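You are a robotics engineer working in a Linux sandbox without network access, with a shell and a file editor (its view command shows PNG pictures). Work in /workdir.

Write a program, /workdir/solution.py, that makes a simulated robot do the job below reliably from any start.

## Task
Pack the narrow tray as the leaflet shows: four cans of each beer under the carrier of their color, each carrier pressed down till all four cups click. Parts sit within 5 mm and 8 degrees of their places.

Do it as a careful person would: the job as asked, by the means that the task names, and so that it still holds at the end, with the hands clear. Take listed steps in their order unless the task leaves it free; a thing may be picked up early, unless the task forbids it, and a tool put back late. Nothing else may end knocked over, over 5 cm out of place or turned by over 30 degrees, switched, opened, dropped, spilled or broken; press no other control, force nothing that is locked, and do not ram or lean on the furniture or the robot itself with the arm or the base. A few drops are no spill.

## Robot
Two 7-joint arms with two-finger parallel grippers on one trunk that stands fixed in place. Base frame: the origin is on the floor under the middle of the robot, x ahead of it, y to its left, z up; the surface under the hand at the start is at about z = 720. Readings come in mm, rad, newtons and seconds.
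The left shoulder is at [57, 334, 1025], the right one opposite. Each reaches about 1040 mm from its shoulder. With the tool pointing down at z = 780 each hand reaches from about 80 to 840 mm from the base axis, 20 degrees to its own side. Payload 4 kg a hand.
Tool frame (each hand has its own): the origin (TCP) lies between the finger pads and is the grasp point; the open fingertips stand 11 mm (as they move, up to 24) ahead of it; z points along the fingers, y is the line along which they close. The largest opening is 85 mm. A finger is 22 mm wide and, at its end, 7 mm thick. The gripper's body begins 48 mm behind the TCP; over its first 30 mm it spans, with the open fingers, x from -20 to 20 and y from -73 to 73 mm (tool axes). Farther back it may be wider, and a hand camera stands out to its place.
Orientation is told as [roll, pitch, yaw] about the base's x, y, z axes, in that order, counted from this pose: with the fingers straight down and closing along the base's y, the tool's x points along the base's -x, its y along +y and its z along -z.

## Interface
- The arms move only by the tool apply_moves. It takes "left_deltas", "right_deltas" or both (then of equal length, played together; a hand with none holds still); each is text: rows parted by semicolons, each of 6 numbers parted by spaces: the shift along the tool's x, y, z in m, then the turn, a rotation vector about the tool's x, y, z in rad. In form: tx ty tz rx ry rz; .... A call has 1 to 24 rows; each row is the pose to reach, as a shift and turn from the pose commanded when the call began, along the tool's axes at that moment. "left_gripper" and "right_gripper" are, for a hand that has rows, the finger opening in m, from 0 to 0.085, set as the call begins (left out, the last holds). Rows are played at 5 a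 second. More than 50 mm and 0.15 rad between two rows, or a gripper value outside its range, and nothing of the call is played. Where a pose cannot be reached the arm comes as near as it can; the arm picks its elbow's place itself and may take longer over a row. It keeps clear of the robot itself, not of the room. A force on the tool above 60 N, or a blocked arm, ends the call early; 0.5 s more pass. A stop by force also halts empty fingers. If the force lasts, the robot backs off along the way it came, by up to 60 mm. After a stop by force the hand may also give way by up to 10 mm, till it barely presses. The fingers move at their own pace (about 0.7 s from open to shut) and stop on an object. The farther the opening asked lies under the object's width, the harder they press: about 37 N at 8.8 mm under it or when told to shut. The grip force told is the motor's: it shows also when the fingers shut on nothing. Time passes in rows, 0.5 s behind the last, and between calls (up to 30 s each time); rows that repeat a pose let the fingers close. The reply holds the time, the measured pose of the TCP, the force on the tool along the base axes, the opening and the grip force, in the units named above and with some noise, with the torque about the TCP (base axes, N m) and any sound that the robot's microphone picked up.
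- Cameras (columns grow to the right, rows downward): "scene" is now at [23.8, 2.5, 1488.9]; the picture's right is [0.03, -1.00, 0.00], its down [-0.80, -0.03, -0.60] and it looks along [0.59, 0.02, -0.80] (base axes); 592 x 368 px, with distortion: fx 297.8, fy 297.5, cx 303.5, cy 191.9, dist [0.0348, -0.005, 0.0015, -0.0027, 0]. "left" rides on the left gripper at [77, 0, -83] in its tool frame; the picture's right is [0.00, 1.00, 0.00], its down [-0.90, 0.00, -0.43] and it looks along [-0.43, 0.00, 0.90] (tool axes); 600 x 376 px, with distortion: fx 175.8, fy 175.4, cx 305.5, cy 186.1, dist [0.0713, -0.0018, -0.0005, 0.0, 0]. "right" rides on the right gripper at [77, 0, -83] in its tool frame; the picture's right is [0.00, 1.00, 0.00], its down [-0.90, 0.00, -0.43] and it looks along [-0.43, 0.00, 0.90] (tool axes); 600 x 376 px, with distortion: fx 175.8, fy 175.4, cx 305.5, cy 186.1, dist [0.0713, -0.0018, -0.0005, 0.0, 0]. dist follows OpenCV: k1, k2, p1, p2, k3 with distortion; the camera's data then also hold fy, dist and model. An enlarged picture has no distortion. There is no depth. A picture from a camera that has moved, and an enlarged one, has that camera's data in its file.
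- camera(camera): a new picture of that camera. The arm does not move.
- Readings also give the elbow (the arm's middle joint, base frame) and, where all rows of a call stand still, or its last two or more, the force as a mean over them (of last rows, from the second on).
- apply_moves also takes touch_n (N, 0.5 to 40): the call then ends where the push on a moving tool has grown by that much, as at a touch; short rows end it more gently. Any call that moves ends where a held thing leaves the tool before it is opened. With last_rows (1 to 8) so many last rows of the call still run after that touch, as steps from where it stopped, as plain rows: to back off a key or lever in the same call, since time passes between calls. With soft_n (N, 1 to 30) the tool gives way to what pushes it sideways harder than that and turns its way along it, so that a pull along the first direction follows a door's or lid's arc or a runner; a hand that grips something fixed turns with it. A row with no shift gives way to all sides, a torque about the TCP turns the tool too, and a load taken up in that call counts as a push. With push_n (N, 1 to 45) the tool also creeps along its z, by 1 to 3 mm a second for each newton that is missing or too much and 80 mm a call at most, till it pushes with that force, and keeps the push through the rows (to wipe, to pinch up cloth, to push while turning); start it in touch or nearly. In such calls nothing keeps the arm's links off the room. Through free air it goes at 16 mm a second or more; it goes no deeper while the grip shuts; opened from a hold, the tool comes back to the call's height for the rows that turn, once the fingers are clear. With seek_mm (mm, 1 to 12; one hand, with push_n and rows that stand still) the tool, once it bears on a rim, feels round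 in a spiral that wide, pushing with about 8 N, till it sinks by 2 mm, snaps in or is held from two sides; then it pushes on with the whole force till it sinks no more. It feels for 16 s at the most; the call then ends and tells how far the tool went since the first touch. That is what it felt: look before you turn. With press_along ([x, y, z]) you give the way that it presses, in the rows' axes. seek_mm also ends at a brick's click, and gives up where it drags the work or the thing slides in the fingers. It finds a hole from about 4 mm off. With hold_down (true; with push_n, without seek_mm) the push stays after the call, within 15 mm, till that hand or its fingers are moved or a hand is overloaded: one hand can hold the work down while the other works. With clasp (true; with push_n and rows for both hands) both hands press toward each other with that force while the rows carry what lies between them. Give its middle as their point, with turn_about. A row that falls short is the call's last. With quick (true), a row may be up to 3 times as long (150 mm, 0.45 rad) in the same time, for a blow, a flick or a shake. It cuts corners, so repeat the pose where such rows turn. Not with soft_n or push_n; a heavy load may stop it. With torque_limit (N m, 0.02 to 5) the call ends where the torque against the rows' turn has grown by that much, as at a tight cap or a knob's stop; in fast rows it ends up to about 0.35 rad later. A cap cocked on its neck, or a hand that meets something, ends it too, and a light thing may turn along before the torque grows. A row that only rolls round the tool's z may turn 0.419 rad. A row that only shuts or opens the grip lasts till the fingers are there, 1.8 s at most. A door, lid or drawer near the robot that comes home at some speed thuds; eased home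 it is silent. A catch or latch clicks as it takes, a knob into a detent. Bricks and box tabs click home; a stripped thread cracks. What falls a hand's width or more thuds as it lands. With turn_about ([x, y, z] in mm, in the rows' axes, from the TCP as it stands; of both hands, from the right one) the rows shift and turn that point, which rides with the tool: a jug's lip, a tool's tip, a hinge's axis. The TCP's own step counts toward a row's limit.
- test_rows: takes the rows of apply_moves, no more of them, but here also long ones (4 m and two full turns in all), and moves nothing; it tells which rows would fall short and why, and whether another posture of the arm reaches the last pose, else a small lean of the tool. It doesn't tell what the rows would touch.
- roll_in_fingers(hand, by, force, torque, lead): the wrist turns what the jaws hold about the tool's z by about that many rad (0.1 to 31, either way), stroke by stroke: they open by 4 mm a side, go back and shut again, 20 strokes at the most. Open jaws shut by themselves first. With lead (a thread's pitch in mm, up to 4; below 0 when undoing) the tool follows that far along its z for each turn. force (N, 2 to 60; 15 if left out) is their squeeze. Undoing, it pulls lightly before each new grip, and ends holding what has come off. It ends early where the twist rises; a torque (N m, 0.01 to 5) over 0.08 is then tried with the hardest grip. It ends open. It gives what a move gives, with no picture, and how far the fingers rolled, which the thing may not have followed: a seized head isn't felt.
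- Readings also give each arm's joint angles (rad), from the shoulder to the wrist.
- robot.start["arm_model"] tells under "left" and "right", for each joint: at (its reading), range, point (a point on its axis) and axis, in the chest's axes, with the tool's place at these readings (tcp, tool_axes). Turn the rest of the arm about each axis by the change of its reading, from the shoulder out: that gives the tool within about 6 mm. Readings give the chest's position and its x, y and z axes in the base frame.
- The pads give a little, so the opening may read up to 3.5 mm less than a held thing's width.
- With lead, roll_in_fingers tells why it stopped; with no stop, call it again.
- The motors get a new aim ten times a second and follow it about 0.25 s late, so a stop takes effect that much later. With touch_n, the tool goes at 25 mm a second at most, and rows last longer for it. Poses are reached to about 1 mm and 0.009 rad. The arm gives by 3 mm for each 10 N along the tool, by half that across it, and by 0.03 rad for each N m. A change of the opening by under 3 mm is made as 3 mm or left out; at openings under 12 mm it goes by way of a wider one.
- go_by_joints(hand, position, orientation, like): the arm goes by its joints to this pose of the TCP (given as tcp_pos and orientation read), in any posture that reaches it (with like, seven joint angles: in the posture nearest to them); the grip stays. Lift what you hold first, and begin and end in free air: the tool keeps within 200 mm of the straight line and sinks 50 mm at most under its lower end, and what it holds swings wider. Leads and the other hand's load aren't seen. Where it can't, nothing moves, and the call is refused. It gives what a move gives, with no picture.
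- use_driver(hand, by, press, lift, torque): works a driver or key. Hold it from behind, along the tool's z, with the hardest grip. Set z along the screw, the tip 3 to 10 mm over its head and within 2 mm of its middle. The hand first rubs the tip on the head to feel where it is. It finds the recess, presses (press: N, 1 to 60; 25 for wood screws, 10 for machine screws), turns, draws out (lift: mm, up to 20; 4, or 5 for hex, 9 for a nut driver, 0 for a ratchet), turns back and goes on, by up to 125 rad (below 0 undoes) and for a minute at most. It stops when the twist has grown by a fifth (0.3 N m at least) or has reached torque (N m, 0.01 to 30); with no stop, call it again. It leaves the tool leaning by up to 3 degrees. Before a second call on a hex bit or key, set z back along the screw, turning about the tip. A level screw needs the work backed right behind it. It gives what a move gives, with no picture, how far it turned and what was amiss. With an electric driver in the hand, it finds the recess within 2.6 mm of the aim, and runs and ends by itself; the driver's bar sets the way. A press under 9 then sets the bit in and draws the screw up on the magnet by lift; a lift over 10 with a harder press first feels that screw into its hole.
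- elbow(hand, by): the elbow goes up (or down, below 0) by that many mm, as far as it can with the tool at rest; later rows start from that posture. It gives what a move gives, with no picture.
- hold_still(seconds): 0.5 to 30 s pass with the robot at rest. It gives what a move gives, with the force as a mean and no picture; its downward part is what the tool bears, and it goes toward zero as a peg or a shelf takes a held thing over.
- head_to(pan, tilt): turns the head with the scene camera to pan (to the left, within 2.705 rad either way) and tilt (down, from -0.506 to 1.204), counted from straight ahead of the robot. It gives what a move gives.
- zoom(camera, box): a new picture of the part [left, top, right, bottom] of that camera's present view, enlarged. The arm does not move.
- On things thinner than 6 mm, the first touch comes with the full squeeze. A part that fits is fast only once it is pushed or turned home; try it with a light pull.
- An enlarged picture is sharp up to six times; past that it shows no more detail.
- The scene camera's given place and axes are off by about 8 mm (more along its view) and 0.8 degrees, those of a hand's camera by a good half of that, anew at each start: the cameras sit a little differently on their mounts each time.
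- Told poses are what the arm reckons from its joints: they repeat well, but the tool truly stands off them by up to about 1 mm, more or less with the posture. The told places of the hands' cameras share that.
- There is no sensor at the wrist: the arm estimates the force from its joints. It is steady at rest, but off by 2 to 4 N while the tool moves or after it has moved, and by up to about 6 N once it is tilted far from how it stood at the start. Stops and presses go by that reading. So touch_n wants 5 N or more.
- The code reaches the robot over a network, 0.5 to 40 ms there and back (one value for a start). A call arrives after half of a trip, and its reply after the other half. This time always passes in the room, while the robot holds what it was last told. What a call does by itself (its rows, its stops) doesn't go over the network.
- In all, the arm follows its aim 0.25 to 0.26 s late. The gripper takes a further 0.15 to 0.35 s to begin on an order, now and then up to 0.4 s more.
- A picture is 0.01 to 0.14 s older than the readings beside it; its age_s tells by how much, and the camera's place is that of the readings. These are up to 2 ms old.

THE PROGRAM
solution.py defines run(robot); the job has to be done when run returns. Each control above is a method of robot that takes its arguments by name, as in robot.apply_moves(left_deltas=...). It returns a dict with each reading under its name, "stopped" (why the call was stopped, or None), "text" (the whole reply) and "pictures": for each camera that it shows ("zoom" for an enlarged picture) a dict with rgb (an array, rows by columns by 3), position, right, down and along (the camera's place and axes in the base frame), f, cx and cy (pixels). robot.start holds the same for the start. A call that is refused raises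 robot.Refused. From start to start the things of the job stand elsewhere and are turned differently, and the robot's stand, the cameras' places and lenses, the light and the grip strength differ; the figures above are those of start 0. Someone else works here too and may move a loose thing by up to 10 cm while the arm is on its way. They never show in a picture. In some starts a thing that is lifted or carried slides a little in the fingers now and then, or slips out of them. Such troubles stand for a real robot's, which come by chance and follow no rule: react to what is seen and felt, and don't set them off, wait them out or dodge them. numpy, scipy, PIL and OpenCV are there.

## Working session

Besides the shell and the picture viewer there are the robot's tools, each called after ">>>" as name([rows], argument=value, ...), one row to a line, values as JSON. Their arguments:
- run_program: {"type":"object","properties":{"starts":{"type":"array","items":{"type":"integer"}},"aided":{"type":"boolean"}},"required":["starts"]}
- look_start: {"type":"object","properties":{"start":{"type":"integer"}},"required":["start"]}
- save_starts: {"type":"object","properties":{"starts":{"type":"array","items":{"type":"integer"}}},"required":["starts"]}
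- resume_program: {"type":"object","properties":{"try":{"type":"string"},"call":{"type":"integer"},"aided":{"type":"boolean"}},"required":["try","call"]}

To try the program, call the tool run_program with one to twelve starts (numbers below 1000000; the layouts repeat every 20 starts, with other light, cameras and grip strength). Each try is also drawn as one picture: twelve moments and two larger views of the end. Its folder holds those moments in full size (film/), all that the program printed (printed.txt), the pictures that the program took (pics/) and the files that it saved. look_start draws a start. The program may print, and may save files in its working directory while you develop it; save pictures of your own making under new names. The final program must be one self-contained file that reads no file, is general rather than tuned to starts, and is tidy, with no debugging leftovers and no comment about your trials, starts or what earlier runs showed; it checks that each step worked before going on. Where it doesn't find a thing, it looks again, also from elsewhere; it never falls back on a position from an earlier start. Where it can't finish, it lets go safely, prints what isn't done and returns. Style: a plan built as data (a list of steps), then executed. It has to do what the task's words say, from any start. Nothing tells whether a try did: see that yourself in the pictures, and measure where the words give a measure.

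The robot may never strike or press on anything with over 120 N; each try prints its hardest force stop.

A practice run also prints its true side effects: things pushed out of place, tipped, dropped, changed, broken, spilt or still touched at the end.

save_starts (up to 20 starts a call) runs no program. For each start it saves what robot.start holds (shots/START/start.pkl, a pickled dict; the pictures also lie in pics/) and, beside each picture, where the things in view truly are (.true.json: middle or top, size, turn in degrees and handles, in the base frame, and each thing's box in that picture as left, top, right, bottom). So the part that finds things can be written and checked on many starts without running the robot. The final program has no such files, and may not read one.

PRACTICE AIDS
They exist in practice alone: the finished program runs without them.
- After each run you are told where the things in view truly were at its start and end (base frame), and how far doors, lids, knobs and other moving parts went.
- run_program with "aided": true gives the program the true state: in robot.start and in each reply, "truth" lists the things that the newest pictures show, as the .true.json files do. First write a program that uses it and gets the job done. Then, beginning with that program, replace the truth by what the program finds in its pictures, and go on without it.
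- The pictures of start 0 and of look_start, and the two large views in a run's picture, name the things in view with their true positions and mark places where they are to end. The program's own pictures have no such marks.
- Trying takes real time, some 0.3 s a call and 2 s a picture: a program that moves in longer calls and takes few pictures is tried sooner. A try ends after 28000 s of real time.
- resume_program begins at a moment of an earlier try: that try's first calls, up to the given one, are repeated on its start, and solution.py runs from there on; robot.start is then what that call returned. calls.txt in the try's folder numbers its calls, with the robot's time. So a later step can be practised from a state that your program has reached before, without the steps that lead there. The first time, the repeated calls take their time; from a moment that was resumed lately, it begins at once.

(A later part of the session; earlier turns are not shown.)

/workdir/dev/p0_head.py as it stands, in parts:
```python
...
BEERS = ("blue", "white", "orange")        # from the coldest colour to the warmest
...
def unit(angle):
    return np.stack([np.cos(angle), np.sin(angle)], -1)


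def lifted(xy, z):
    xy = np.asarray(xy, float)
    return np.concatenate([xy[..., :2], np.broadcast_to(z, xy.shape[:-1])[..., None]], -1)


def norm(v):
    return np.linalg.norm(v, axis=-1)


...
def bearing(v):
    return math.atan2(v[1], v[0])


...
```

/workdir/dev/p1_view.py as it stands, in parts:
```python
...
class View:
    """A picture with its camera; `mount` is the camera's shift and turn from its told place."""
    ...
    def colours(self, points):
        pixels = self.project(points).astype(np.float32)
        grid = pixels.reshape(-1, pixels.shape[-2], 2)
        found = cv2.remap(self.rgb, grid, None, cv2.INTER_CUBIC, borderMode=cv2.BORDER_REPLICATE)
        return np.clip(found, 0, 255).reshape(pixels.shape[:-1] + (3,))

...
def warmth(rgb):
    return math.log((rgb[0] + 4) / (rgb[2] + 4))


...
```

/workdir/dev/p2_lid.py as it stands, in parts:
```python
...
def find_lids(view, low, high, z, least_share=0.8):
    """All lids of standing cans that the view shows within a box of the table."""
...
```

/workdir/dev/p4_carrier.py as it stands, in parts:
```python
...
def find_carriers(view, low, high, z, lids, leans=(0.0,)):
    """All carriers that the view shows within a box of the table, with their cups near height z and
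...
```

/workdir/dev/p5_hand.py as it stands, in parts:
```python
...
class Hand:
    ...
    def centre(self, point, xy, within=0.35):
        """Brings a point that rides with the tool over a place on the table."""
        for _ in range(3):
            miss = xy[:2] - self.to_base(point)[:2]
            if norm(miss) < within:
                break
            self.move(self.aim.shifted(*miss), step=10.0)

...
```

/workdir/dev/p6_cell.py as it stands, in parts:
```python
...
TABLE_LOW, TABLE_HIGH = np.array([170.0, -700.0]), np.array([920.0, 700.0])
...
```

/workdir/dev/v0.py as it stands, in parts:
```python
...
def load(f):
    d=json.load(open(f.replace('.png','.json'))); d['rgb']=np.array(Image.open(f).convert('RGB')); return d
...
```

View /workdir/runs/050_start19/film.png

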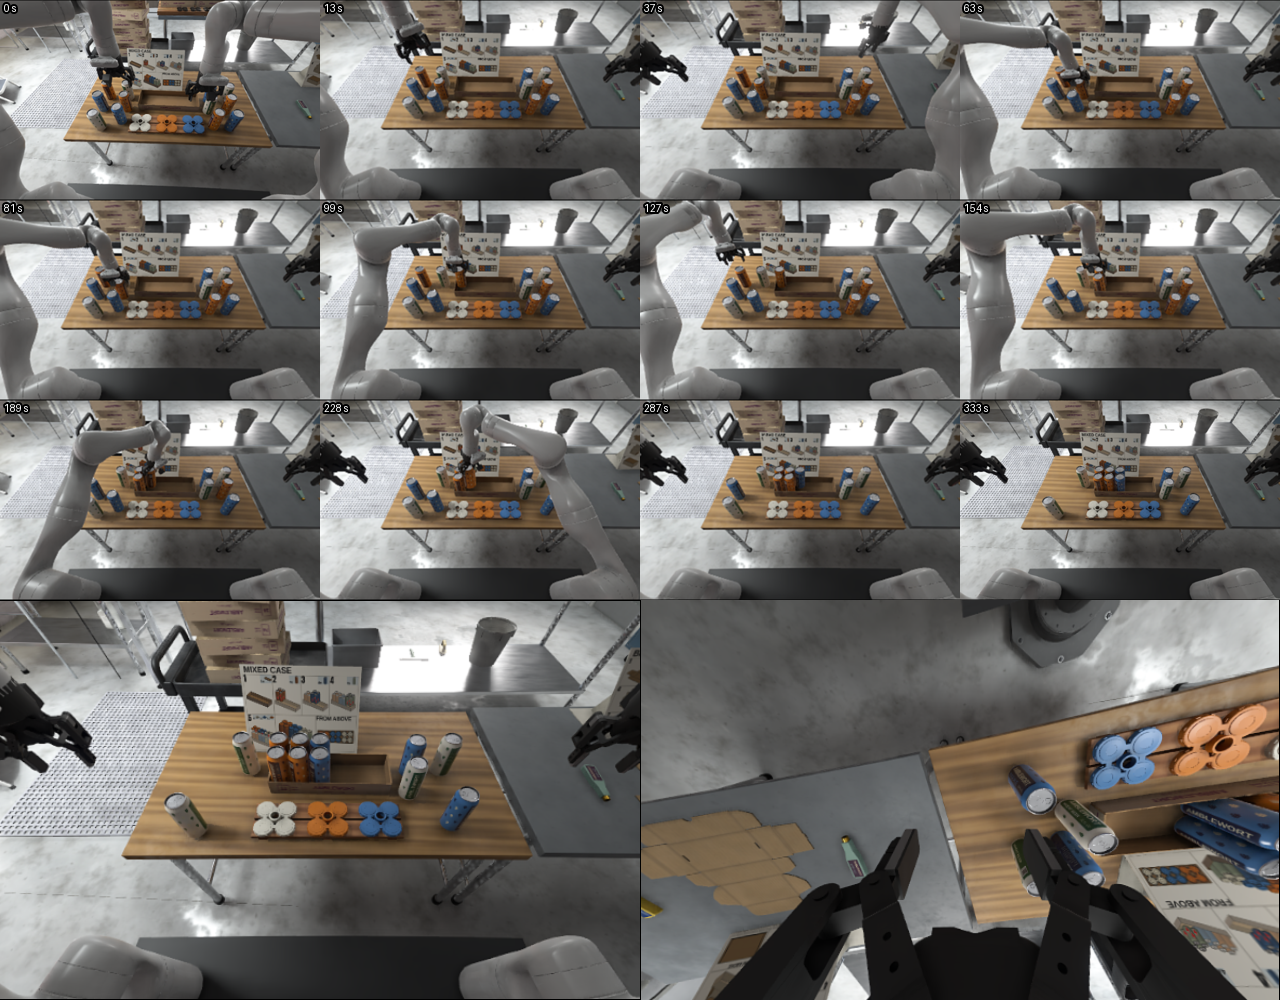

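```bash
cd /workdir/runs/050_start19; ls pics | wc -l; ls pics | tail -20; cmp solution.py /workdir/solution.py && echo same; cat /workdir/dev/base.py; cat /workdir/dev/res.py; cat /workdir/mont.py
```

```text
216
315_zoom.json
315_zoom.png
316_zoom.json
316_zoom.png
317_zoom.json
317_zoom.png
318_zoom.json
318_zoom.png
319_zoom.json
319_zoom.png
320_zoom.json
320_zoom.png
321_zoom.json
321_zoom.png
322_zoom.json
322_zoom.png
323_zoom.json
323_zoom.png
324_zoom.json
324_zoom.png
same
import glob,os
_d=os.path.dirname(os.path.abspath('base.py'))
for _f in sorted(glob.glob('/workdir/dev/p[0-9]_*.py')): exec(compile(open(_f).read(),_f,'exec'))
from v0 import load, tile
import time,pickle,json
np.set_printoptions(precision=2,suppress=True,linewidth=200)
def top(v,low,high,step,z): return np.ascontiguousarray(v.colours(level_grid(low,high,step,z)).astype(np.uint8)[::-1,::-1])
def tri(views,pix):
    A=np.zeros((3,3));b=np.zeros(3)
    for v,p in zip(views,pix):
        q=cv2.undistortPoints(np.array([[p]],float),np.array([[v.focal[0],0,v.centre[0]],[0,v.focal[1],v.centre[1]],[0,0,1]]),v.dist).ravel()
        d=v.axes@np.r_[q,1]; d/=norm(d); M=np.eye(3)-np.outer(d,d); A+=M; b+=M@v.place
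    return np.linalg.solve(A,b)
def debug(*a): print(*[round(float(x), 3) if isinstance(x, (float, np.floating)) else x for x in a])
class Fake:
    def __init__(s,i=0): s.start=pickle.load(open(f'/workdir/shots/{i}/start.pkl','rb'))

def resumed(robot, start, run_dir):
    import pickle, re
    first = pickle.load(open(f"/workdir/shots/{start}/start.pkl", "rb"))
    now = robot.start if "left_tcp_pos" in robot.start else robot.hold_still(seconds=0.5)
    robot.start = first
    place = Workplace(robot)
    lines = open(f"/workdir/runs/{run_dir}/printed.txt").read().split("\n")
    table, head, hands = eval([l for l in lines if l.startswith("CAL")][0][4:])
    place.table, place.head_mount = float(table), np.array(head)
    for hand, mount in zip(place.hands, hands):
        hand.mount, hand.reply = np.array(mount), now
        hand.aim = hand.measured_pose()
    place.head = View(robot.camera(camera="scene")["pictures"]["scene"])
    number = lambda l: list(map(float, re.findall(r"-?\d+\.?\d*", l)))
    n = number([l for l in lines if l.startswith("survey tray")][1])
    place.tray = Frame(np.array(n[:3]), math.radians(n[3]))
    n = number([l for l in lines if l.startswith("survey cans")][0])
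    o = place.tray_outline()
    place.note_lids(place.cans, place.overlook(o), o.min(0)[:2] - 60, o.max(0)[:2] + 60)
    return place
import sys
from PIL import Image
out=sys.argv[1]; n=int(sys.argv[2]); sc=float(sys.argv[3]); fs=sys.argv[4:]
ims=[Image.open(f).convert('RGB') for f in fs]
ims=[m.resize((int(m.width*sc),int(m.height*sc)),Image.LANCZOS) for m in ims]
w=max(m.width for m in ims);h=max(m.height for m in ims)
W=Image.new('RGB',(w*n,h*((len(ims)+n-1)//n)))
for i,m in enumerate(ims): W.paste(m,((i%n)*w,(i//n)*h))
W.save(out)
```

```bash
cd /workdir/dev; cat v0.py | head -30; cat > t52.py <<'EOF'
import sys
exec(open('base.py').read())
run=sys.argv[1]
fs=sorted(glob.glob(f'/workdir/runs/{run}/pics/*_zoom.json'))
_cn=colour_name
last=[None]
def colour_name(rgb,l):
    last[0]=rgb; return _cn(rgb,l)
_fl=fit_lid
def fit_lid(*a,**k):
    r=_fl(*a,**k)
    if r: r.rgb=last[0]
    return r
for f in fs[int(sys.argv[2]):int(sys.argv[3]) or None]:
    v=View(load(f[:-5]))
    if v.place[2]<1400: continue
    lids=find_lids(v,TABLE_LOW,TABLE_HIGH,879.0)
    print(f[-14:-5],' '.join('%s%s%s %.2f |'%(l.colour[0],l.centre[:2].round(),l.rgb.round().astype(int),warmth(l.rgb)) for l in sorted(lids,key=lambda l:-l.centre[1])))
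EOF
python3 t52.py 050_start19 -26 0; cd /workdir/runs/050_start19/pics; python3 /workdir/mont.py /tmp/m.png 2 1.0 $(ls *_zoom.png | tail -4)
```

```text
import numpy as np, cv2, json, glob
from PIL import Image
def load(f):
    d=json.load(open(f.replace('.png','.json'))); d['rgb']=np.array(Image.open(f).convert('RGB')); return d
class Cam:
    def __init__(s,d):
        s.rgb=d['rgb']; s.p=np.array(d['position'],float); s.R=np.array([d['right'],d['down'],d['along']],float).T
        s.fx=d['f']; s.fy=d.get('fy',d['f']); s.cx=d['cx']; s.cy=d['cy']; s.k=np.array(d.get('dist',[0]*5),float)
    def proj(s,X):
        c=(np.asarray(X,float)-s.p)@s.R; z=np.maximum(c[...,2],1e-3); x=c[...,0]/z; y=c[...,1]/z; r=np.minimum(x*x+y*y,9); k=s.k
        g=1+k[0]*r+k[1]*r*r+k[4]*r**3
        return np.stack([s.fx*(x*g+2*k[2]*x*y+k[3]*(r+2*x*x))+s.cx, s.fy*(y*g+k[2]*(r+2*y*y)+2*k[3]*x*y)+s.cy],-1)
    def rect(s,z,x0,x1,y0,y1,res):
        xs=np.arange(x1,x0,-res); ys=np.arange(y1,y0,-res); X,Y=np.meshgrid(xs,ys,indexing='ij')
        uv=s.proj(np.stack([X,Y,np.full_like(X,z)],-1)).astype(np.float32)
        return cv2.remap(s.rgb,uv[...,0],uv[...,1],cv2.INTER_CUBIC)
def tile(ims,n,out='/tmp/m.png'):
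    w=max(m.shape[1] for m in ims)+2;h=max(m.shape[0] for m in ims)+2
    W=np.zeros((h*((len(ims)+n-1)//n),w*n,3),np.uint8)
    for i,m in enumerate(ims):
        if m.ndim==2: m=np.dstack([m]*3)
        W[(i//n)*h:(i//n)*h+m.shape[0],(i%n)*w:(i%n)*w+m.shape[1]]=m
    Image.fromarray(W).save(out)Traceback (most recent call last):
  File "/workdir/dev/t52.py", line 15, in <module>
    v=View(load(f[:-5]))
           ~~~~^^^^^^^^
  File "/workdir/dev/v0.py", line 4, in load
    d=json.load(open(f.replace('.png','.json'))); d['rgb']=np.array(Image.open(f).convert('RGB')); return d
                ~~~~^^^^^^^^^^^^^^^^^^^^^^^^^^^
FileNotFoundError: [Errno 2] No such file or directory: '/workdir/runs/050_start19/pics/272_zoom'
```

View /tmp/m.png

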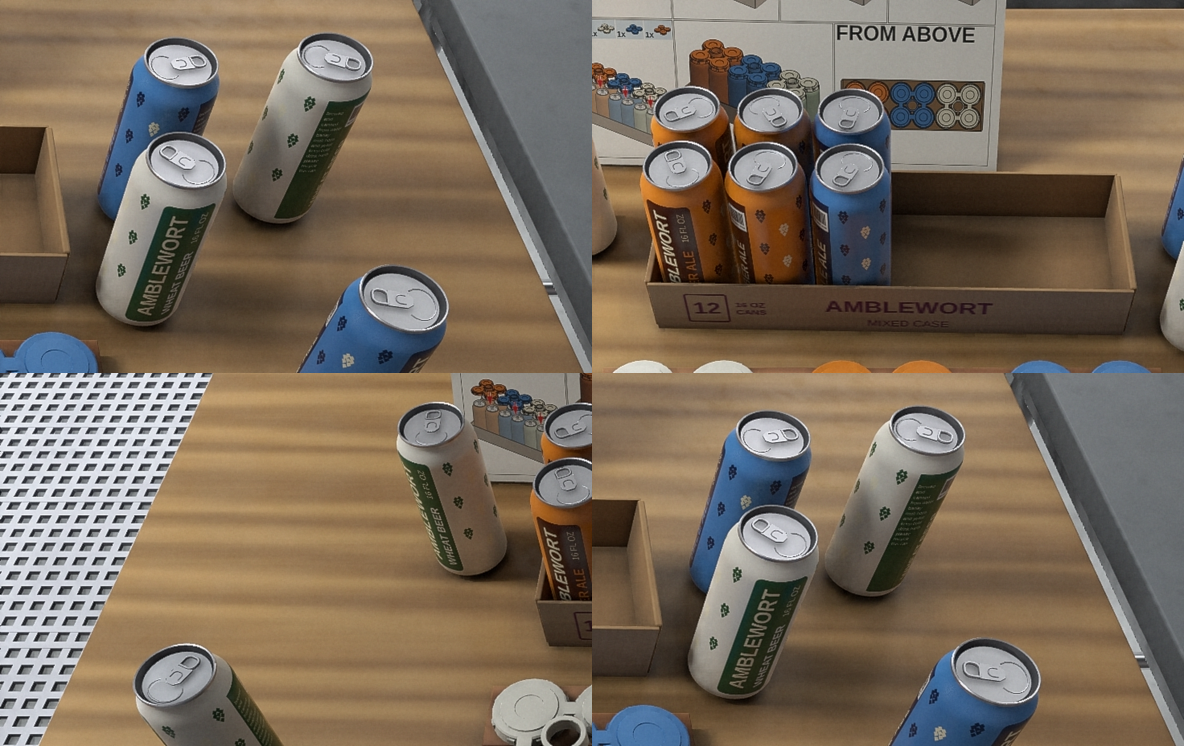

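```bash
cd /workdir/dev; sed -i "s/load(f\[:-5\])/load(f[:-5]+'.png')/" t52.py; python3 t52.py 050_start19 -44 -14 | cut -c1-420
```

```text
/208_zoom b[624. 440.][40 61 85] -0.69 | w[478. 414.][95 94 91] 0.04 | b[526. 294.][35 55 79] -0.74 | w[736. 283.][113 101  90] 0.22 |
/209_zoom w[ 623. -277.][164 161 154] 0.06 | b[ 725. -293.][ 58  96 137] -0.82 | b[ 500. -393.][ 58  94 137] -0.83 | o[ 625. -394.][154  92  36] 1.37 | w[ 730. -410.][161 155 146] 0.09 |
/217_zoom o[668. 164.][110  65  29] 1.25 | o[735. 163.][83 43 32] 0.88 | o[733.  93.][121  70  24] 1.51 | w[ 623. -277.][144 141 133] 0.08 | b[ 725. -293.][ 54  86 123] -0.78 | b[ 501. -393.][ 49  82 121] -0.84 |
/225_zoom o[668. 163.][120  72  33] 1.20 |
/240_zoom o[668. 163.][128  75  36] 1.19 | o[734. 163.][103  55  36] 0.99 | o[666.  95.][136  79  31] 1.39 | o[733.  93.][105  63  31] 1.13 |
/241_zoom b[624. 440.][42 63 88] -0.70 | w[478. 414.][98 96 92] 0.05 | b[526. 295.][33 54 78] -0.79 | w[736. 283.][111 101  92] 0.19 |
/242_zoom w[ 623. -277.][162 158 151] 0.07 | b[ 725. -293.][ 59  92 135] -0.79 | b[ 500. -393.][ 57  94 138] -0.84 | w[ 730. -410.][159 156 150] 0.06 |
/251_zoom 
/256_zoom o[668. 163.][128  75  35] 1.23 | o[734. 163.][100  54  36] 0.96 | o[666.  95.][135  79  30] 1.42 | o[733.  93.][63 58 28] 0.74 |
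/267_zoom o[668. 163.][126  72  35] 1.20 | o[734. 163.][101  55  36] 0.97 | o[666.  95.][135  79  32] 1.34 | o[733.  93.][83 57 36] 0.77 | b[732.  26.][ 53  86 126] -0.83 |
/268_zoom b[624. 440.][42 61 84] -0.66 | w[478. 414.][104 100  94] 0.10 | w[736. 283.][110 100  90] 0.20 |
/269_zoom w[ 623. -277.][162 159 152] 0.06 | b[ 725. -293.][ 60  94 135] -0.78 | b[ 501. -393.][ 57  94 139] -0.85 | w[ 730. -410.][158 157 151] 0.05 |
/277_zoom w[478. 415.][127 122 115] 0.10 | w[736. 284.][143 130 119] 0.18 | o[668. 163.][109  63  30] 1.21 | o[735. 163.][97 49 36] 0.94 | o[666.  95.][119  69  30] 1.29 | o[733.  93.][76 53 37] 0.66 | b[732.  27.][ 51  85 124] -0.84 |
/282_zoom o[668. 163.][126  72  33] 1.25 | o[734. 163.][100  54  36] 0.95 | o[666.  95.][131  78  30] 1.37 |
/304_zoom o[668. 163.][128  74  35] 1.22 | o[734. 163.][100  53  36] 0.94 | o[666.  95.][135  80  34] 1.29 | w[733.  93.][65 53 37] 0.51 | b[732.  26.][49 66 95] -0.63 | b[664.  26.][ 54  87 125] -0.80 |
/305_zoom w[478. 414.][104  99  92] 0.11 | w[736. 283.][110 103  91] 0.18 |
/306_zoom w[ 623. -277.][162 158 151] 0.07 | b[ 725. -293.][ 59  98 138] -0.81 | b[ 501. -393.][ 57  94 139] -0.86 | w[ 730. -410.][161 159 151] 0.06 |
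/307_zoom o[668. 163.][131  76  37] 1.20 | o[734. 163.][104  57  38] 0.94 | o[666.  95.][133  77  35] 1.27 | w[733.  93.][66 55 37] 0.54 | b[732.  26.][49 66 93] -0.62 | b[664.  26.][ 52  85 123] -0.81 |
/308_zoom w[478. 414.][103 100  92] 0.11 | w[736. 283.][113 101  90] 0.22 |
/309_zoom w[ 623. -277.][161 157 149] 0.07 | b[ 725. -293.][ 59  91 136] -0.80 | b[ 501. -394.][ 58  93 136] -0.81 | w[ 730. -410.][160 156 150] 0.06 |
/310_zoom o[668. 163.][129  75  34] 1.25 | o[734. 163.][102  52  36] 0.97 | o[666.  95.][134  79  35] 1.27 | w[733.  93.][67 57 37] 0.54 | b[732.  26.][49 66 91] -0.59 | b[664.  26.][ 56  88 126] -0.77 |
```

```bash
cd /workdir/dev; cat > t53.py <<'EOF'
import sys
exec(open('base.py').read())
from multiprocessing import Pool
_cn=colour_name
last=[None]
def colour_name(rgb,l):
    last[0]=rgb; return _cn(rgb,l)
_fl=fit_lid
def fit_lid(view,*a,**k):
    r=_fl(view,*a,**k)
    if r:
        r.rgb=last[0]
        f=bearing(view.place-r.centre)
        ways=unit(f+np.linspace(-1.5,1.5,31))
        r.samples=np.array([view.colours(lifted(r.centre[:2]+ways*rad,r.centre[2]-d)) for rad,d in((27.3,5.5),(28.3,7.5),(29.4,9.5),(30.5,12))])
        r.panel=np.median(view.colours(lifted(r.centre[:2]+unit(np.arange(24)*.26)*18.5,r.centre[2]-4)),0)
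    return r
def one(run):
    out=[]
    fs=sorted(glob.glob(f'{run}/pics/*_zoom.json'))
    vs=[]
    for f in fs[22:]:
        if json.load(open(f))['position'][2]>1400: vs.append(f)
    for f in vs[::4]:
        v=View(load(f[:-5]+'.png'))
        for l in find_lids(v,TABLE_LOW,TABLE_HIGH,878.0):
            out.append((run[14:],f[-14:-10],l.centre,l.colour,l.rgb,l.samples,l.panel))
    return out
runs=sorted(glob.glob('/workdir/runs/046_*')+glob.glob('/workdir/runs/049_*')+glob.glob('/workdir/runs/050_*'))
with Pool(2) as p: res=sum(p.map(one,runs),[])
pickle.dump(res,open('/tmp/lidcols.pkl','wb')); print(len(res))
EOF
export OMP_NUM_THREADS=1; time timeout 570 python3 t53.py
```

```text
1864
real	1m19.657s
user	2m17.375s
sys	0m9.588s
```

```bash
cd /workdir/dev; cat > t54.py <<'EOF'
exec(open('base.py').read())
res=pickle.load(open('/tmp/lidcols.pkl','rb'))
W=lambda c: np.log((c[...,0]+4)/(c[...,2]+4))
feats={'old':lambda r:W(r[4])}
for i in range(4):
    feats[f'ring{i} med']=lambda r,i=i:W(np.median(r[5][i],0))
    feats[f'ring{i} med-panel']=lambda r,i=i:W(np.median(r[5][i],0))-W(r[6])
def bright(r,rows):
    s=r[5][rows].reshape(-1,3); b=s.max(1); return W(s[b>=np.percentile(b,60)].mean(0))
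feats['bright12']=lambda r:bright(r,[1,2])
feats['medW12']=lambda r:np.median(W(r[5][1:3]))
feats['medW12-panel']=lambda r:np.median(W(r[5][1:3]))-W(r[6])
ref=np.array([feats['medW12-panel'](r) for r in res]); old=np.array([r[3] for r in res])
lab=np.where(ref>0.6,'orange',np.where(ref<-0.3,'blue','white'))
for r,a,b,x in zip(res,old,lab,ref):
    if a!=b: print('differs',r[0],r[1],r[2].round(),a,b,round(x,2),r[4])
for k,f in feats.items():
    v=np.array([f(r) for r in res])
    print('%-18s'%k,' | '.join('%s %s'%(c,np.percentile(v[lab==c],[0,1,50,99,100]).round(2)) for c in BEERS))
v=np.array([feats['medW12'](r) for r in res]); p=np.array([W(r[6]) for r in res]); runs=np.array([r[0] for r in res])
for run in sorted(set(runs)):
    m=runs==run
    print(run,' | '.join('%s %s'%(c[0],np.percentile(v[m&(lab==c)],[0,100]).round(2)) for c in BEERS),'panel',np.percentile(p[m],[0,50,100]).round(2))
EOF
python3 t54.py
```

```text
differs 050_start14 /079 [322. 198. 878.] blue white -0.19 [ 62.38  78.72 110.33]
differs 050_start19 /313 [734.  93. 878.] white orange 0.81 [67.87 55.18 37.28]
old                blue [-1.06 -0.96 -0.7  -0.51 -0.41] | white [-0.54 -0.    0.16  0.29  0.31] | orange [0.55 0.76 1.33 1.99 2.27]
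ring0 med          blue [-1.05 -0.94 -0.63 -0.38 -0.26] | white [-0.23 -0.01  0.16  0.28  0.57] | orange [0.42 0.66 1.25 1.92 2.09]
ring0 med-panel    blue [-1.03 -0.92 -0.63 -0.37 -0.26] | white [-0.29 -0.    0.14  0.26  0.57] | orange [0.42 0.66 1.25 1.91 2.13]
ring1 med          blue [-1.03 -0.99 -0.7  -0.5  -0.4 ] | white [-0.6   0.01  0.16  0.27  0.8 ] | orange [0.71 0.89 1.37 2.03 2.15]
ring1 med-panel    blue [-1.02 -0.97 -0.71 -0.51 -0.4 ] | white [-0.67  0.    0.14  0.25  0.8 ] | orange [0.72 0.89 1.37 2.03 2.11]
ring2 med          blue [-1.05 -0.98 -0.7  -0.53 -0.39] | white [-0.6   0.02  0.16  0.26  1.2 ] | orange [0.79 0.96 1.37 2.01 2.21]
ring2 med-panel    blue [-1.04 -0.96 -0.71 -0.52 -0.39] | white [-0.67  0.02  0.14  0.24  1.21] | orange [0.79 0.95 1.36 2.   2.18]
ring3 med          blue [-0.98 -0.96 -0.7  -0.47 -0.37] | white [-0.6  -0.01  0.16  0.27  1.36] | orange [0.57 0.87 1.34 1.89 2.13]
ring3 med-panel    blue [-1.02 -0.93 -0.7  -0.47 -0.37] | white [-0.66  0.02  0.15  0.24  1.36] | orange [0.61 0.91 1.33 1.88 2.1 ]
bright12           blue [-0.96 -0.92 -0.7  -0.53 -0.37] | white [0.   0.02 0.14 0.23 0.24] | orange [0.73 0.98 1.47 1.92 2.12]
medW12             blue [-0.97 -0.95 -0.71 -0.55 -0.52] | white [-0.13  0.03  0.16  0.26  0.49] | orange [0.74 0.9  1.41 1.9  2.03]
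medW12-panel       blue [-0.98 -0.96 -0.72 -0.55 -0.52] | white [-0.19  0.02  0.14  0.23  0.49] | orange [0.74 0.9  1.41 1.9  1.99]
046_start80 b [-0.81 -0.57] | w [0.22 0.29] | o [1.35 1.75] panel [-0.    0.06  0.1 ]
046_start81 b [-0.95 -0.7 ] | w [0.01 0.08] | o [0.74 1.2 ] panel [-0.12 -0.04  0.  ]
046_start82 b [-0.96 -0.65] | w [0.07 0.13] | o [1.13 1.55] panel [-0.06 -0.02  0.08]
046_start83 b [-0.92 -0.65] | w [0.1  0.15] | o [1.16 1.78] panel [-0.04 -0.03  0.03]
046_start84 b [-0.87 -0.67] | w [0.08 0.15] | o [1.21 1.67] panel [-0.05 -0.02 -0.  ]
046_start85 b [-0.81 -0.52] | w [0.16 0.49] | o [0.98 1.75] panel [-0.02  0.    0.05]
046_start86 b [-0.8  -0.54] | w [0.15 0.2 ] | o [1.06 1.38] panel [-0.03  0.    0.03]
046_start87 b [-0.88 -0.63] | w [0.18 0.22] | o [1.39 1.99] panel [-0.    0.03  0.1 ]
049_start10 b [-0.97 -0.71] | w [0.   0.16] | o [1.16 1.41] panel [-0.05 -0.    0.02]
049_start11 b [-0.86 -0.64] | w [0.13 0.23] | o [1.14 1.71] panel [-0.01  0.01  0.03]
049_start12 b [-0.94 -0.71] | w [0.11 0.17] | o [1.36 1.95] panel [-0.06 -0.01  0.05]
049_start13 b [-0.82 -0.6 ] | w [0.18 0.25] | o [1.33 2.02] panel [0.01 0.04 0.12]
049_start8 b [-0.84 -0.56] | w [0.12 0.2 ] | o [1.18 1.52] panel [-0.02  0.01  0.04]
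049_start9 b [-0.88 -0.72] | w [0.11 0.17] | o [1.02 1.64] panel [-0.03 -0.03  0.02]
050_start14 b [-0.83 -0.56] | w [-0.13  0.26] | o [1.31 2.03] panel [-0.01  0.03  0.18]
050_start15 b [-0.81 -0.6 ] | w [0.16 0.26] | o [1.22 1.89] panel [-0.03  0.02  0.12]
050_start16 b [-0.88 -0.66] | w [0.04 0.22] | o [1.21 1.51] panel [-0.    0.    0.02]
050_start17 b [-0.83 -0.62] | w [0.15 0.2 ] | o [1.2  1.46] panel [-0.    0.    0.06]
050_start18 b [-0.9  -0.58] | w [0.14 0.22] | o [1.24 1.96] panel [0.01 0.04 0.13]
050_start19 b [-0.8  -0.72] | w [0.07 0.15] | o [0.77 1.52] panel [-0.05 -0.03 -0.02]
```

```bash
cd /workdir/dev; cat > t55.py <<'EOF'
import sys
exec(open('base.py').read())
from multiprocessing import Pool
_cn=colour_name
log=[]
def colour_name(rgb,l):
    if l==0.31: log.append(np.array(rgb))
    return _cn(rgb,l)
_fc=fit_carrier
rec=[]
def fit_carrier(view,*a):
    log.clear(); r=_fc(view,*a)
    if log: rec.append((r and r.colour, r and r.centre, r and r.share, list(log)))
    return r
def one(run):
    fs=sorted(glob.glob(f'{run}/pics/*_zoom.json'))
    vs=[f for f in fs[22:] if json.load(open(f))['position'][2]>1400]
    rec.clear()
    for f in vs[3:6]+vs[-18:]:
        v=View(load(f[:-5]+'.png'))
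        for z in (751.,884.):
            find_carriers(v,(180,-450),(800,450),z,())
    return [(run[14:],*r) for r in rec]
runs=sorted(glob.glob('/workdir/runs/046_*')+glob.glob('/workdir/runs/049_*')+glob.glob('/workdir/runs/050_*'))
with Pool(2) as p: res=sum(p.map(one,runs),[])
pickle.dump(res,open('/tmp/carcols.pkl','wb')); print(len(res))
for run in sorted({r[0] for r in res}):
    s=run
    for c in (*BEERS,None):
        w=[warmth(x) for r in res if r[0]==run and r[1]==c for x in r[4]]
        if w: s+=' | %s n%d %s'%(c,len(w),np.percentile(w,[0,50,100]).round(2))
    print(s)
EOF
export OMP_NUM_THREADS=1; time timeout 570 python3 t55.py
```

```text
916
046_start80 | blue n60 [-0.66 -0.57 -0.5 ] | white n45 [0.11 0.13 0.22] | orange n76 [0.73 0.82 1.37] | None n16 [-0.54  0.15  0.88]
046_start81 | blue n60 [-0.79 -0.59 -0.48] | white n44 [0.02 0.04 0.06] | orange n76 [0.41 0.5  1.12] | None n16 [-0.62 -0.23  0.53]
046_start82 | blue n63 [-0.76 -0.65 -0.56] | white n52 [0.05 0.09 0.11] | orange n67 [0.94 0.97 1.1 ] | None n12 [-0.65 -0.27  0.1 ]
046_start83 | blue n56 [-0.77 -0.58 -0.54] | white n38 [0.06 0.08 0.09] | orange n76 [0.76 0.85 1.24] | None n4 [-0.57  0.11  0.85]
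046_start84 | blue n60 [-0.76 -0.63 -0.53] | white n44 [0.06 0.07 0.11] | orange n76 [1.02 1.06 1.18] | None n20 [-0.65 -0.24  1.08]
046_start85 | blue n60 [-0.67 -0.5  -0.43] | white n44 [0.04 0.1  0.17] | orange n76 [0.55 0.7  1.2 ] | None n36 [-0.51  0.12  0.8 ]
046_start86 | blue n60 [-0.7  -0.49 -0.43] | white n44 [0.1  0.12 0.16] | orange n68 [0.56 0.65 1.17] | None n24 [-0.53 -0.17  0.72]
046_start87 | blue n61 [-0.7  -0.57 -0.52] | white n44 [0.14 0.16 0.19] | orange n76 [0.92 1.   1.38] | None n16 [-0.6  -0.19  1.03]
049_start10 | blue n53 [-0.73 -0.64 -0.61] | white n40 [0.02 0.04 0.06] | orange n60 [0.64 0.7  0.78]
049_start11 | blue n56 [-0.71 -0.58 -0.5 ] | white n40 [0.09 0.11 0.13] | orange n72 [0.77 0.81 0.88]
049_start12 | blue n56 [-0.77 -0.7  -0.67] | white n44 [0.04 0.07 0.12] | orange n63 [0.73 0.89 0.99]
049_start13 | blue n64 [-0.7  -0.6  -0.53] | white n56 [0.14 0.16 0.2 ] | orange n72 [0.92 1.   1.1 ] | None n8 [-0.63 -0.22  0.16]
049_start8 | blue n56 [-0.68 -0.56 -0.53] | white n40 [0.09 0.13 0.14] | orange n72 [0.87 0.92 0.97] | None n12 [-0.58 -0.2   0.97]
049_start9 | blue n57 [-0.79 -0.64 -0.57] | white n56 [0.   0.04 0.11] | orange n60 [0.67 0.81 0.83] | None n8 [-0.67 -0.28  0.8 ]
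050_start14 | blue n60 [-0.63 -0.57 -0.44] | white n45 [0.11 0.15 0.2 ] | orange n67 [0.89 0.98 1.09]
050_start15 | blue n56 [-0.71 -0.56 -0.49] | white n40 [0.11 0.14 0.17] | orange n72 [0.87 0.97 1.07] | None n4 [-0.59 -0.21  0.15]
050_start16 | blue n52 [-0.73 -0.6  -0.57] | white n40 [0.   0.02 0.11] | orange n60 [0.62 0.71 0.82] | None n16 [-0.61 -0.28  0.76]
050_start17 | blue n58 [-0.63 -0.54 -0.48] | white n41 [-0.    0.01  0.14] | orange n72 [0.54 0.61 0.71] | None n12 [-0.56 -0.26  0.01]
050_start18 | blue n60 [-0.7  -0.57 -0.51] | white n40 [0.13 0.17 0.18] | orange n72 [1.04 1.08 1.17] | None n12 [-0.6  -0.18  1.11]
050_start19 | white n2 [0.06 0.06 0.06]
real	4m13.465s
user	7m13.984s
sys	0m30.713s
```

```bash
cd /workdir/dev; cat > t56.py <<'EOF'
exec(open('base.py').read())
res=pickle.load(open('/tmp/carcols.pkl','rb'))
D={c:[(r[0],x) for r in res if r[1]==c for x in r[4]] for c in BEERS}
for c,sg in (('orange',1),('white',-1),('white',1),('blue',-1)):
    seen=set()
    for run,x in sorted(D[c],key=lambda e:sg*warmth(e[1])):
        if run not in seen and len(seen)<5: seen.add(run); print(c,run,x.round(),round(warmth(x),2))
F={'logRB':lambda x:np.log((x[:,0]+4)/(x[:,2]+4)),'R-B':lambda x:x[:,0]-x[:,2],'logRG':lambda x:np.log((x[:,0]+4)/(x[:,1]+4)),'R-G':lambda x:x[:,0]-x[:,1],
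 'logit':lambda x:np.log((x[:,0]+4)/(300-x[:,0]))-np.log((x[:,2]+4)/(300-x[:,2]))}
L=pickle.load(open('/tmp/lidcols.pkl','rb'))
def bright(r,rows):
    s=r[5][rows].reshape(-1,3); b=s.max(1); return s[b>=np.percentile(b,60)].mean(0)
X=np.array([bright(r,[1,2]) for r in L]); w=F['logRB'](X); lab=np.where(w>0.5,'orange',np.where(w<-0.2,'blue','white'))
for k,f in F.items():
    print('%-6s'%k,'carriers',' | '.join('%s %s'%(c[0],np.percentile(f(np.array([x for _,x in D[c]])),[0,50,100]).round(2)) for c in BEERS))
    print('%-6s'%k,'cans    ',' | '.join('%s %s'%(c[0],np.percentile(f(X[lab==c]),[0,50,100]).round(2)) for c in BEERS))
print('straddling shares n/a; accepted shares',np.percentile([r[3] for r in res if r[1]],[0,1,5,50]))
EOF
python3 t56.py
```

```text
orange 046_start81 [206. 155. 135.] 0.41
orange 050_start17 [255. 204. 147.] 0.54
orange 046_start85 [252. 196. 144.] 0.55
orange 046_start86 [231. 171. 130.] 0.56
orange 050_start16 [252. 191. 133.] 0.62
white 046_start80 [248. 225. 199.] 0.22
white 049_start13 [175. 161. 142.] 0.2
white 050_start14 [167. 154. 136.] 0.2
white 046_start87 [203. 184. 167.] 0.19
white 050_start18 [205. 192. 170.] 0.18
white 050_start17 [254. 255. 254.] -0.0
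white 050_start16 [254. 255. 254.] 0.0
white 049_start9 [207. 210. 207.] 0.0
white 046_start81 [180. 175. 177.] 0.02
white 049_start10 [253. 251. 246.] 0.02
blue 046_start86 [120. 150. 186.] -0.43
blue 046_start85 [138. 171. 215.] -0.43
blue 050_start14 [ 88. 111. 139.] -0.44
blue 050_start17 [137. 176. 225.] -0.48
blue 046_start81 [112. 142. 184.] -0.48
logRB  carriers b [-0.79 -0.58 -0.43] | w [-0.    0.1   0.22] | o [0.41 0.86 1.38]
logRB  cans     b [-0.96 -0.7  -0.37] | w [0.   0.14 0.24] | o [0.73 1.47 2.12]
R-B    carriers b [-117.75  -83.2   -47.99] | w [-0.61 22.04 48.82] | o [ 70.18 131.59 184.65]
R-B    cans     b [-118.38  -67.61  -28.76] | w [ 0.03 23.18 47.89] | o [ 52.41 132.09 192.28]
logRG  carriers b [-0.47 -0.31 -0.21] | w [-0.01  0.03  0.1 ] | o [0.21 0.4  0.56]
logRG  cans     b [-0.56 -0.38 -0.09] | w [-0.01  0.06  0.12] | o [0.42 0.55 0.65]
R-G    carriers b [-58.78 -38.17 -21.84] | w [-3.1   6.84 23.33] | o [ 48.46  75.31 102.19]
R-G    cans     b [-60.35 -29.64  -6.26] | w [-0.93 10.49 25.07] | o [ 36.62  72.46 101.  ]
logit  carriers b [-1.71 -1.14 -0.71] | w [-0.02  0.34  0.88] | o [0.96 1.97 2.83]
logit  cans     b [-1.65 -1.05 -0.5 ] | w [0.   0.33 0.79] | o [0.96 2.21 2.99]
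straddling shares n/a; accepted shares [0.68 0.71 0.74 0.83]
```

```bash
cd /workdir/dev; cat > t57.py <<'EOF'
exec(open('base.py').read())
res=pickle.load(open('/tmp/carcols.pkl','rb'))
for run in sorted({r[0] for r in res}):
    cl=[]
    for r in res:
        if r[0]==run and r[1]:
            for c in cl:
                if c[0]==r[1] and norm(c[1][0]-r[2])<60: c[1].append(r[2]); c[2].append(r[3]); break
            else: cl.append((r[1],[r[2]],[r[3]]))
    print(run,' '.join('%s(%d,%d,%d)n%d±%d s%.2f'%(c[0][0],*np.mean(c[1],0),len(c[1]),norm(np.array(c[1])-np.mean(c[1],0)).max(),min(c[2])) for c in cl))
EOF
python3 t57.py; cat sab.py sab2.py | head -150; ls /workdir/runs | tr '\n' ' '; grep -l "lean [1-9][0-9]\.\|lean [5-9]\." /workdir/runs/*/printed.txt
```

```text
046_start80 b(410,-156,757)n2±0 s0.81 w(412,173,759)n6±0 s0.88 o(414,-2,755)n1±0 s0.80 o(580,136,892)n18±2 s0.77 b(586,3,892)n13±3 s0.80 w(594,-129,890)n7±3 s0.76
046_start81 b(306,-149,762)n2±0 s0.85 o(306,15,761)n1±0 s0.81 w(305,180,761)n4±0 s0.95 o(517,170,893)n18±2 s0.71 b(495,37,895)n13±2 s0.74 w(474,-93,896)n7±2 s0.83
046_start82 w(439,120,745)n8±1 s0.90 b(440,-209,745)n4±3 s0.83 o(441,-49,744)n1±0 s0.83 o(611,107,875)n18±2 s0.80 b(606,-25,877)n13±4 s0.81 w(602,-159,878)n7±2 s0.79
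046_start83 b(321,-45,761)n2±0 s0.75 w(318,284,765)n4±0 s0.87 o(323,120,756)n1±0 s0.71 o(501,235,901)n18±2 s0.79 b(534,105,902)n13±3 s0.75 w(570,-22,902)n6±1 s0.71
046_start84 w(383,80,751)n4±1 s0.92 b(384,-249,749)n2±0 s0.83 o(385,-84,747)n1±0 s0.75 o(559,49,881)n18±2 s0.79 b(560,-83,882)n13±3 s0.75 w(561,-217,880)n7±1 s0.79
046_start85 b(338,-207,753)n2±0 s0.85 w(339,121,752)n4±0 s0.92 o(339,-43,751)n1±0 s0.77 o(521,104,881)n18±2 s0.79 b(526,-27,883)n13±2 s0.79 w(533,-161,882)n7±1 s0.81
046_start86 b(350,-208,764)n2±0 s0.86 o(352,-43,763)n1±0 s0.77 w(352,120,764)n4±0 s0.94 o(542,98,896)n18±2 s0.74 b(538,-34,898)n13±3 s0.77 w(536,-167,897)n7±3 s0.73
046_start87 b(308,-97,743)n4±1 s0.79 w(306,231,746)n6±1 s0.89 o(308,67,742)n1±0 s0.76 o(471,190,875)n18±3 s0.73 b(478,56,876)n13±2 s0.79 w(488,-76,874)n7±2 s0.73
049_start10 w(341,126,746)n4±0 s0.82 b(340,-203,744)n2±0 s0.83 o(561,96,877)n18±10 s0.68 b(536,-33,879)n12±4 s0.80 w(513,-165,877)n6±1 s0.79
049_start11 b(352,-104,761)n2±0 s0.82 w(353,225,762)n4±0 s0.83 o(548,195,894)n18±3 s0.80 b(546,62,896)n12±2 s0.78 w(548,-70,895)n6±1 s0.76
049_start12 w(304,120,749)n6±1 s0.87 b(310,-209,750)n4±0 s0.83 o(481,86,883)n18±3 s0.74 b(478,-47,885)n12±1 s0.74 w(478,-181,883)n6±1 s0.76
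049_start13 b(296,-155,759)n4±2 s0.81 w(293,174,761)n8±1 s0.88 o(458,160,892)n18±1 s0.75 b(456,27,895)n12±2 s0.80 w(457,-104,893)n6±1 s0.79
049_start8 w(296,174,753)n4±0 s0.93 b(301,-154,753)n2±0 s0.81 o(503,164,884)n18±2 s0.76 b(505,30,885)n12±2 s0.76 w(508,-102,885)n6±3 s0.74
049_start9 b(306,-94,748)n4±1 s0.81 w(301,235,753)n8±0 s0.87 o(462,198,886)n18±3 s0.74 b(460,63,885)n12±2 s0.73 w(459,-69,884)n6±3 s0.74
050_start14 w(303,72,748)n8±0 s0.84 b(303,-257,747)n4±1 s0.82 o(480,40,880)n18±4 s0.68 b(477,-91,882)n12±3 s0.68 w(479,-225,881)n6±2 s0.76
050_start15 b(310,-56,750)n2±0 s0.81 w(311,272,748)n4±0 s0.87 o(491,216,882)n18±3 s0.78 b(500,82,883)n12±4 s0.75 w(509,-50,882)n6±2 s0.73
050_start16 b(371,-218,757)n2±0 s0.79 w(374,111,759)n4±0 s0.91 o(597,75,895)n18±4 s0.74 b(582,-56,896)n12±3 s0.79 w(570,-190,895)n6±2 s0.79
050_start17 b(459,-196,765)n3±1 s0.82 w(455,133,769)n6±0 s0.88 o(638,95,903)n18±3 s0.78 b(641,-37,902)n12±3 s0.82 w(648,-171,900)n6±1 s0.77
050_start18 b(306,-136,753)n4±0 s0.83 w(306,192,758)n4±0 s0.91 o(471,137,889)n18±3 s0.71 b(480,3,888)n12±2 s0.78 w(490,-129,884)n6±1 s0.82
050_start19 w(499,164,760)n2±0 s0.97

DROPS = {}
_pick = pick_carrier
def pick_carrier(place, group):
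    hand, way = _pick(place, group)
    if DROPS.get(group):
        share = DROPS[group].pop(0)
        rows = hand.rows(way, 40.0, 0.13) + [way[-1]] * 2
        k = min(max(1, int(share * len(rows))), len(rows) - 1)
        hand.play(rows[:k])
        print("SABOTAGE group", group, "row", k, "of", len(rows), hand.reading("tcp_pos"))
        hand.play(rows[k:k + 3], 50.0)
        hand.play([hand.aim] * 3)
        print("  at", hand.reading("tcp_pos"))
        hand.load = None
        raise Setback("let go on purpose")
    return hand, way

BLIND = {"on": False}
_overlook = Workplace.overlook
def overlook(self, points):
    view = _overlook(self, points)
    if BLIND["on"]:
        view.rgb = cv2.GaussianBlur(view.rgb, (0, 0), 25)
    return view
Workplace.overlook = overlook

COUNT = {}
def nth(name):
    COUNT[name] = COUNT.get(name, 0) + 1
    return COUNT[name]

_pick_can, _carry, _set, _square, _survey = pick_can, carry_can, set_can_down, square_carrier, Workplace.survey
def pick_can(place, plan):
    if nth("pick") == 2:
        print("SAB believed can off"); shift = np.array([30.0, 25, 0])
        plan.can.centre = plan.can.centre + shift; plan.pick = plan.pick.shifted(*shift)
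    _pick_can(place, plan)
def carry_can(place, plan):
    if nth("carry") == 2:
        near = min((c for c in place.cans if c is not plan.can and not place.in_tray(c.centre)), key=lambda c: norm(c.centre - plan.can.centre))
        print("SAB unknown can", near.centre); place.cans = [c for c in place.cans if c is not near]
    _carry(place, plan)
def set_can_down(place, plan):
    n = nth("set")
    if n in (3, 8):
        shift = np.array([6.0, 20, 0]) if n == 3 else np.array([-40.0, 60, 0])
        print("SAB tray off", shift); place.tray = Frame(place.tray.centre + shift, place.tray.yaw + 0.03)
        for c in place.cans:
            if norm(c.centre[:2] - plan.target[:2]) < 400 and c is not plan.can and abs(c.centre[2] - place.lid_level - TRAY_FLOOR) < 1:
                c.centre = lifted(place.tray.to_base(Frame(place.tray.centre - shift, place.tray.yaw - 0.03).to_own(c.centre)), c.centre[2])
    _set(place, plan)
def square_carrier(hand, seat):
    if nth("square") == 2:
        print("SAB carrier not seen"); raise Setback("pretend")
    _square(hand, seat)
def survey(self):
    n = nth("survey")
    BLIND["on"] = n in (1, 6)
    if BLIND["on"]: print("SAB blind head")
    try:
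        _survey(self)
    finally:
        BLIND["on"] = False
Workplace.survey = survey

def run(robot):
    place = resumed(robot, START, f"031_start{START}")
    place.calibrated = True
    place.tray, place.cans = None, []
    print([s.what for s in execute(place, build_plan())])
    debug_end(place)
001_start0 003_start0 004_start0 005_start0 006_start0 007_start0 008_start0 009_start0 010_start0 011_start0 012_start0 013_start0 013_start2 014_start0 014_start1 014_start2 014_start3 014_start4 014_start5 014_start6 014_start7 015_start0 016_start0 017_start2 018_start4 019_start1 019_start20 019_start22 019_start24 019_start3 019_start5 019_start6 019_start7 020_start1 020_start3 020_start5 020_start6 020_start7 021_start0 021_start1 021_start2 021_start3 021_start4 021_start5 021_start6 021_start7 022_start4 023_start4 024_start4 025_start4 026_start4 027_start4 028_start4 029_start40 029_start41 029_start42 029_start43 029_start44 029_start45 029_start46 029_start47 030_start4 031_start60 031_start61 031_start62 031_start63 031_start64 031_start65 031_start66 031_start67 033_start64 034_start64 036_start60 037_start64 038_start64 039_start64 040_start64 041_start64 042_start60 043_start60 044_start60 045_start64 046_start80 046_start81 046_start82 046_start83 046_start84 046_start85 046_start86 046_start87 047_start62 048_start62 049_start10 049_start11 049_start12 049_start13 049_start8 049_start9 050_start14 050_start15 050_start16 050_start17 050_start18 050_start19 /workdir/runs/031_start67/printed.txt
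```

```bash
cd /workdir/dev; grep -n "colour\b\|colour_name\|\.colour" p[0-9]_*.py | grep -v debug | cut -c1-170
```

```text
p0_head.py:17:BEERS = ("blue", "white", "orange")        # from the coldest colour to the warmest
p1_view.py:119:def colour_name(rgb, least_orange):
p1_view.py:151:    colours = view.colours(samples)
p2_lid.py:9:    colour: str
p2_lid.py:41:    panel = np.median(view.colours(lifted(centre[:2] + ways[wide] * 18.5 * scale, centre[2] - PANEL_DEPTH)), 0)
p2_lid.py:42:    groove = np.median(view.colours(lifted(centre[:2] + ways[wide] * 24.3 * scale, centre[2] - 2)))
p2_lid.py:46:    shoulder = view.colours(lifted(centre[:2] + facing * 30.5 * scale, centre[2] - 12))
p2_lid.py:47:    return Lid(centre, share, colour_name(np.median(shoulder, 0), 0.6))
p2_lid.py:55:    votes = circle_votes(view.colours(grid), valid, step, (22.0, 28.0))
p3_tray.py:60:    light = cv2.GaussianBlur(np.log(view.colours(grid).mean(-1) + 12), (0, 0), 0.8)
p4_a_solid.py:10:    colour: str = ""
p4_b_leaflet.py:55:    warmths = np.array([warmth(view.colours(patch).mean(0)) for patch in patches])
p4_carrier.py:26:    names = [colour_name(np.median(view.colours(cup), 0), 0.31) for cup in tops if view.sees(cup, lids).sum() > 1]
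p4_carrier.py:27:    carrier.colour = max(BEERS, key=names.count)
p4_carrier.py:28:    return carrier if names.count(carrier.colour) > 0.7 * len(names) else None
p4_carrier.py:37:    votes = circle_votes(view.colours(grid), valid, step, (27.0, 32.0))
p4_fallen.py:43:    """Poses in which a can would cover a patch of unlike colour within a box of the table, the likeliest
p4_fallen.py:50:    unlike, middle = unlike_table(view.colours(grid), valid), grid[valid].mean(0)
p6_cell.py:74:        return next((can for can in self.cans if can.colour == self.beers[column // 2]
p6_cell.py:322:            if self.clicks(self.beers.index(carrier.colour)):
p6_cell.py:326:                covered.append(carrier.colour)
p6_cell.py:330:        telling = [own for own, can in zip(owns, self.cans) if can.colour not in covered]
p6_cell.py:347:                    found[carrier.colour] = max(carrier, found.get(carrier.colour, carrier), key=lambda fit: fit.share)
p8_cans.py:307:    cans = sorted((can for can in movable if can.colour == place.beers[column // 2]),
p9_carriers.py:56:    return next((carrier for carrier in place.carriers if carrier.colour == place.beers[group]), None)
```

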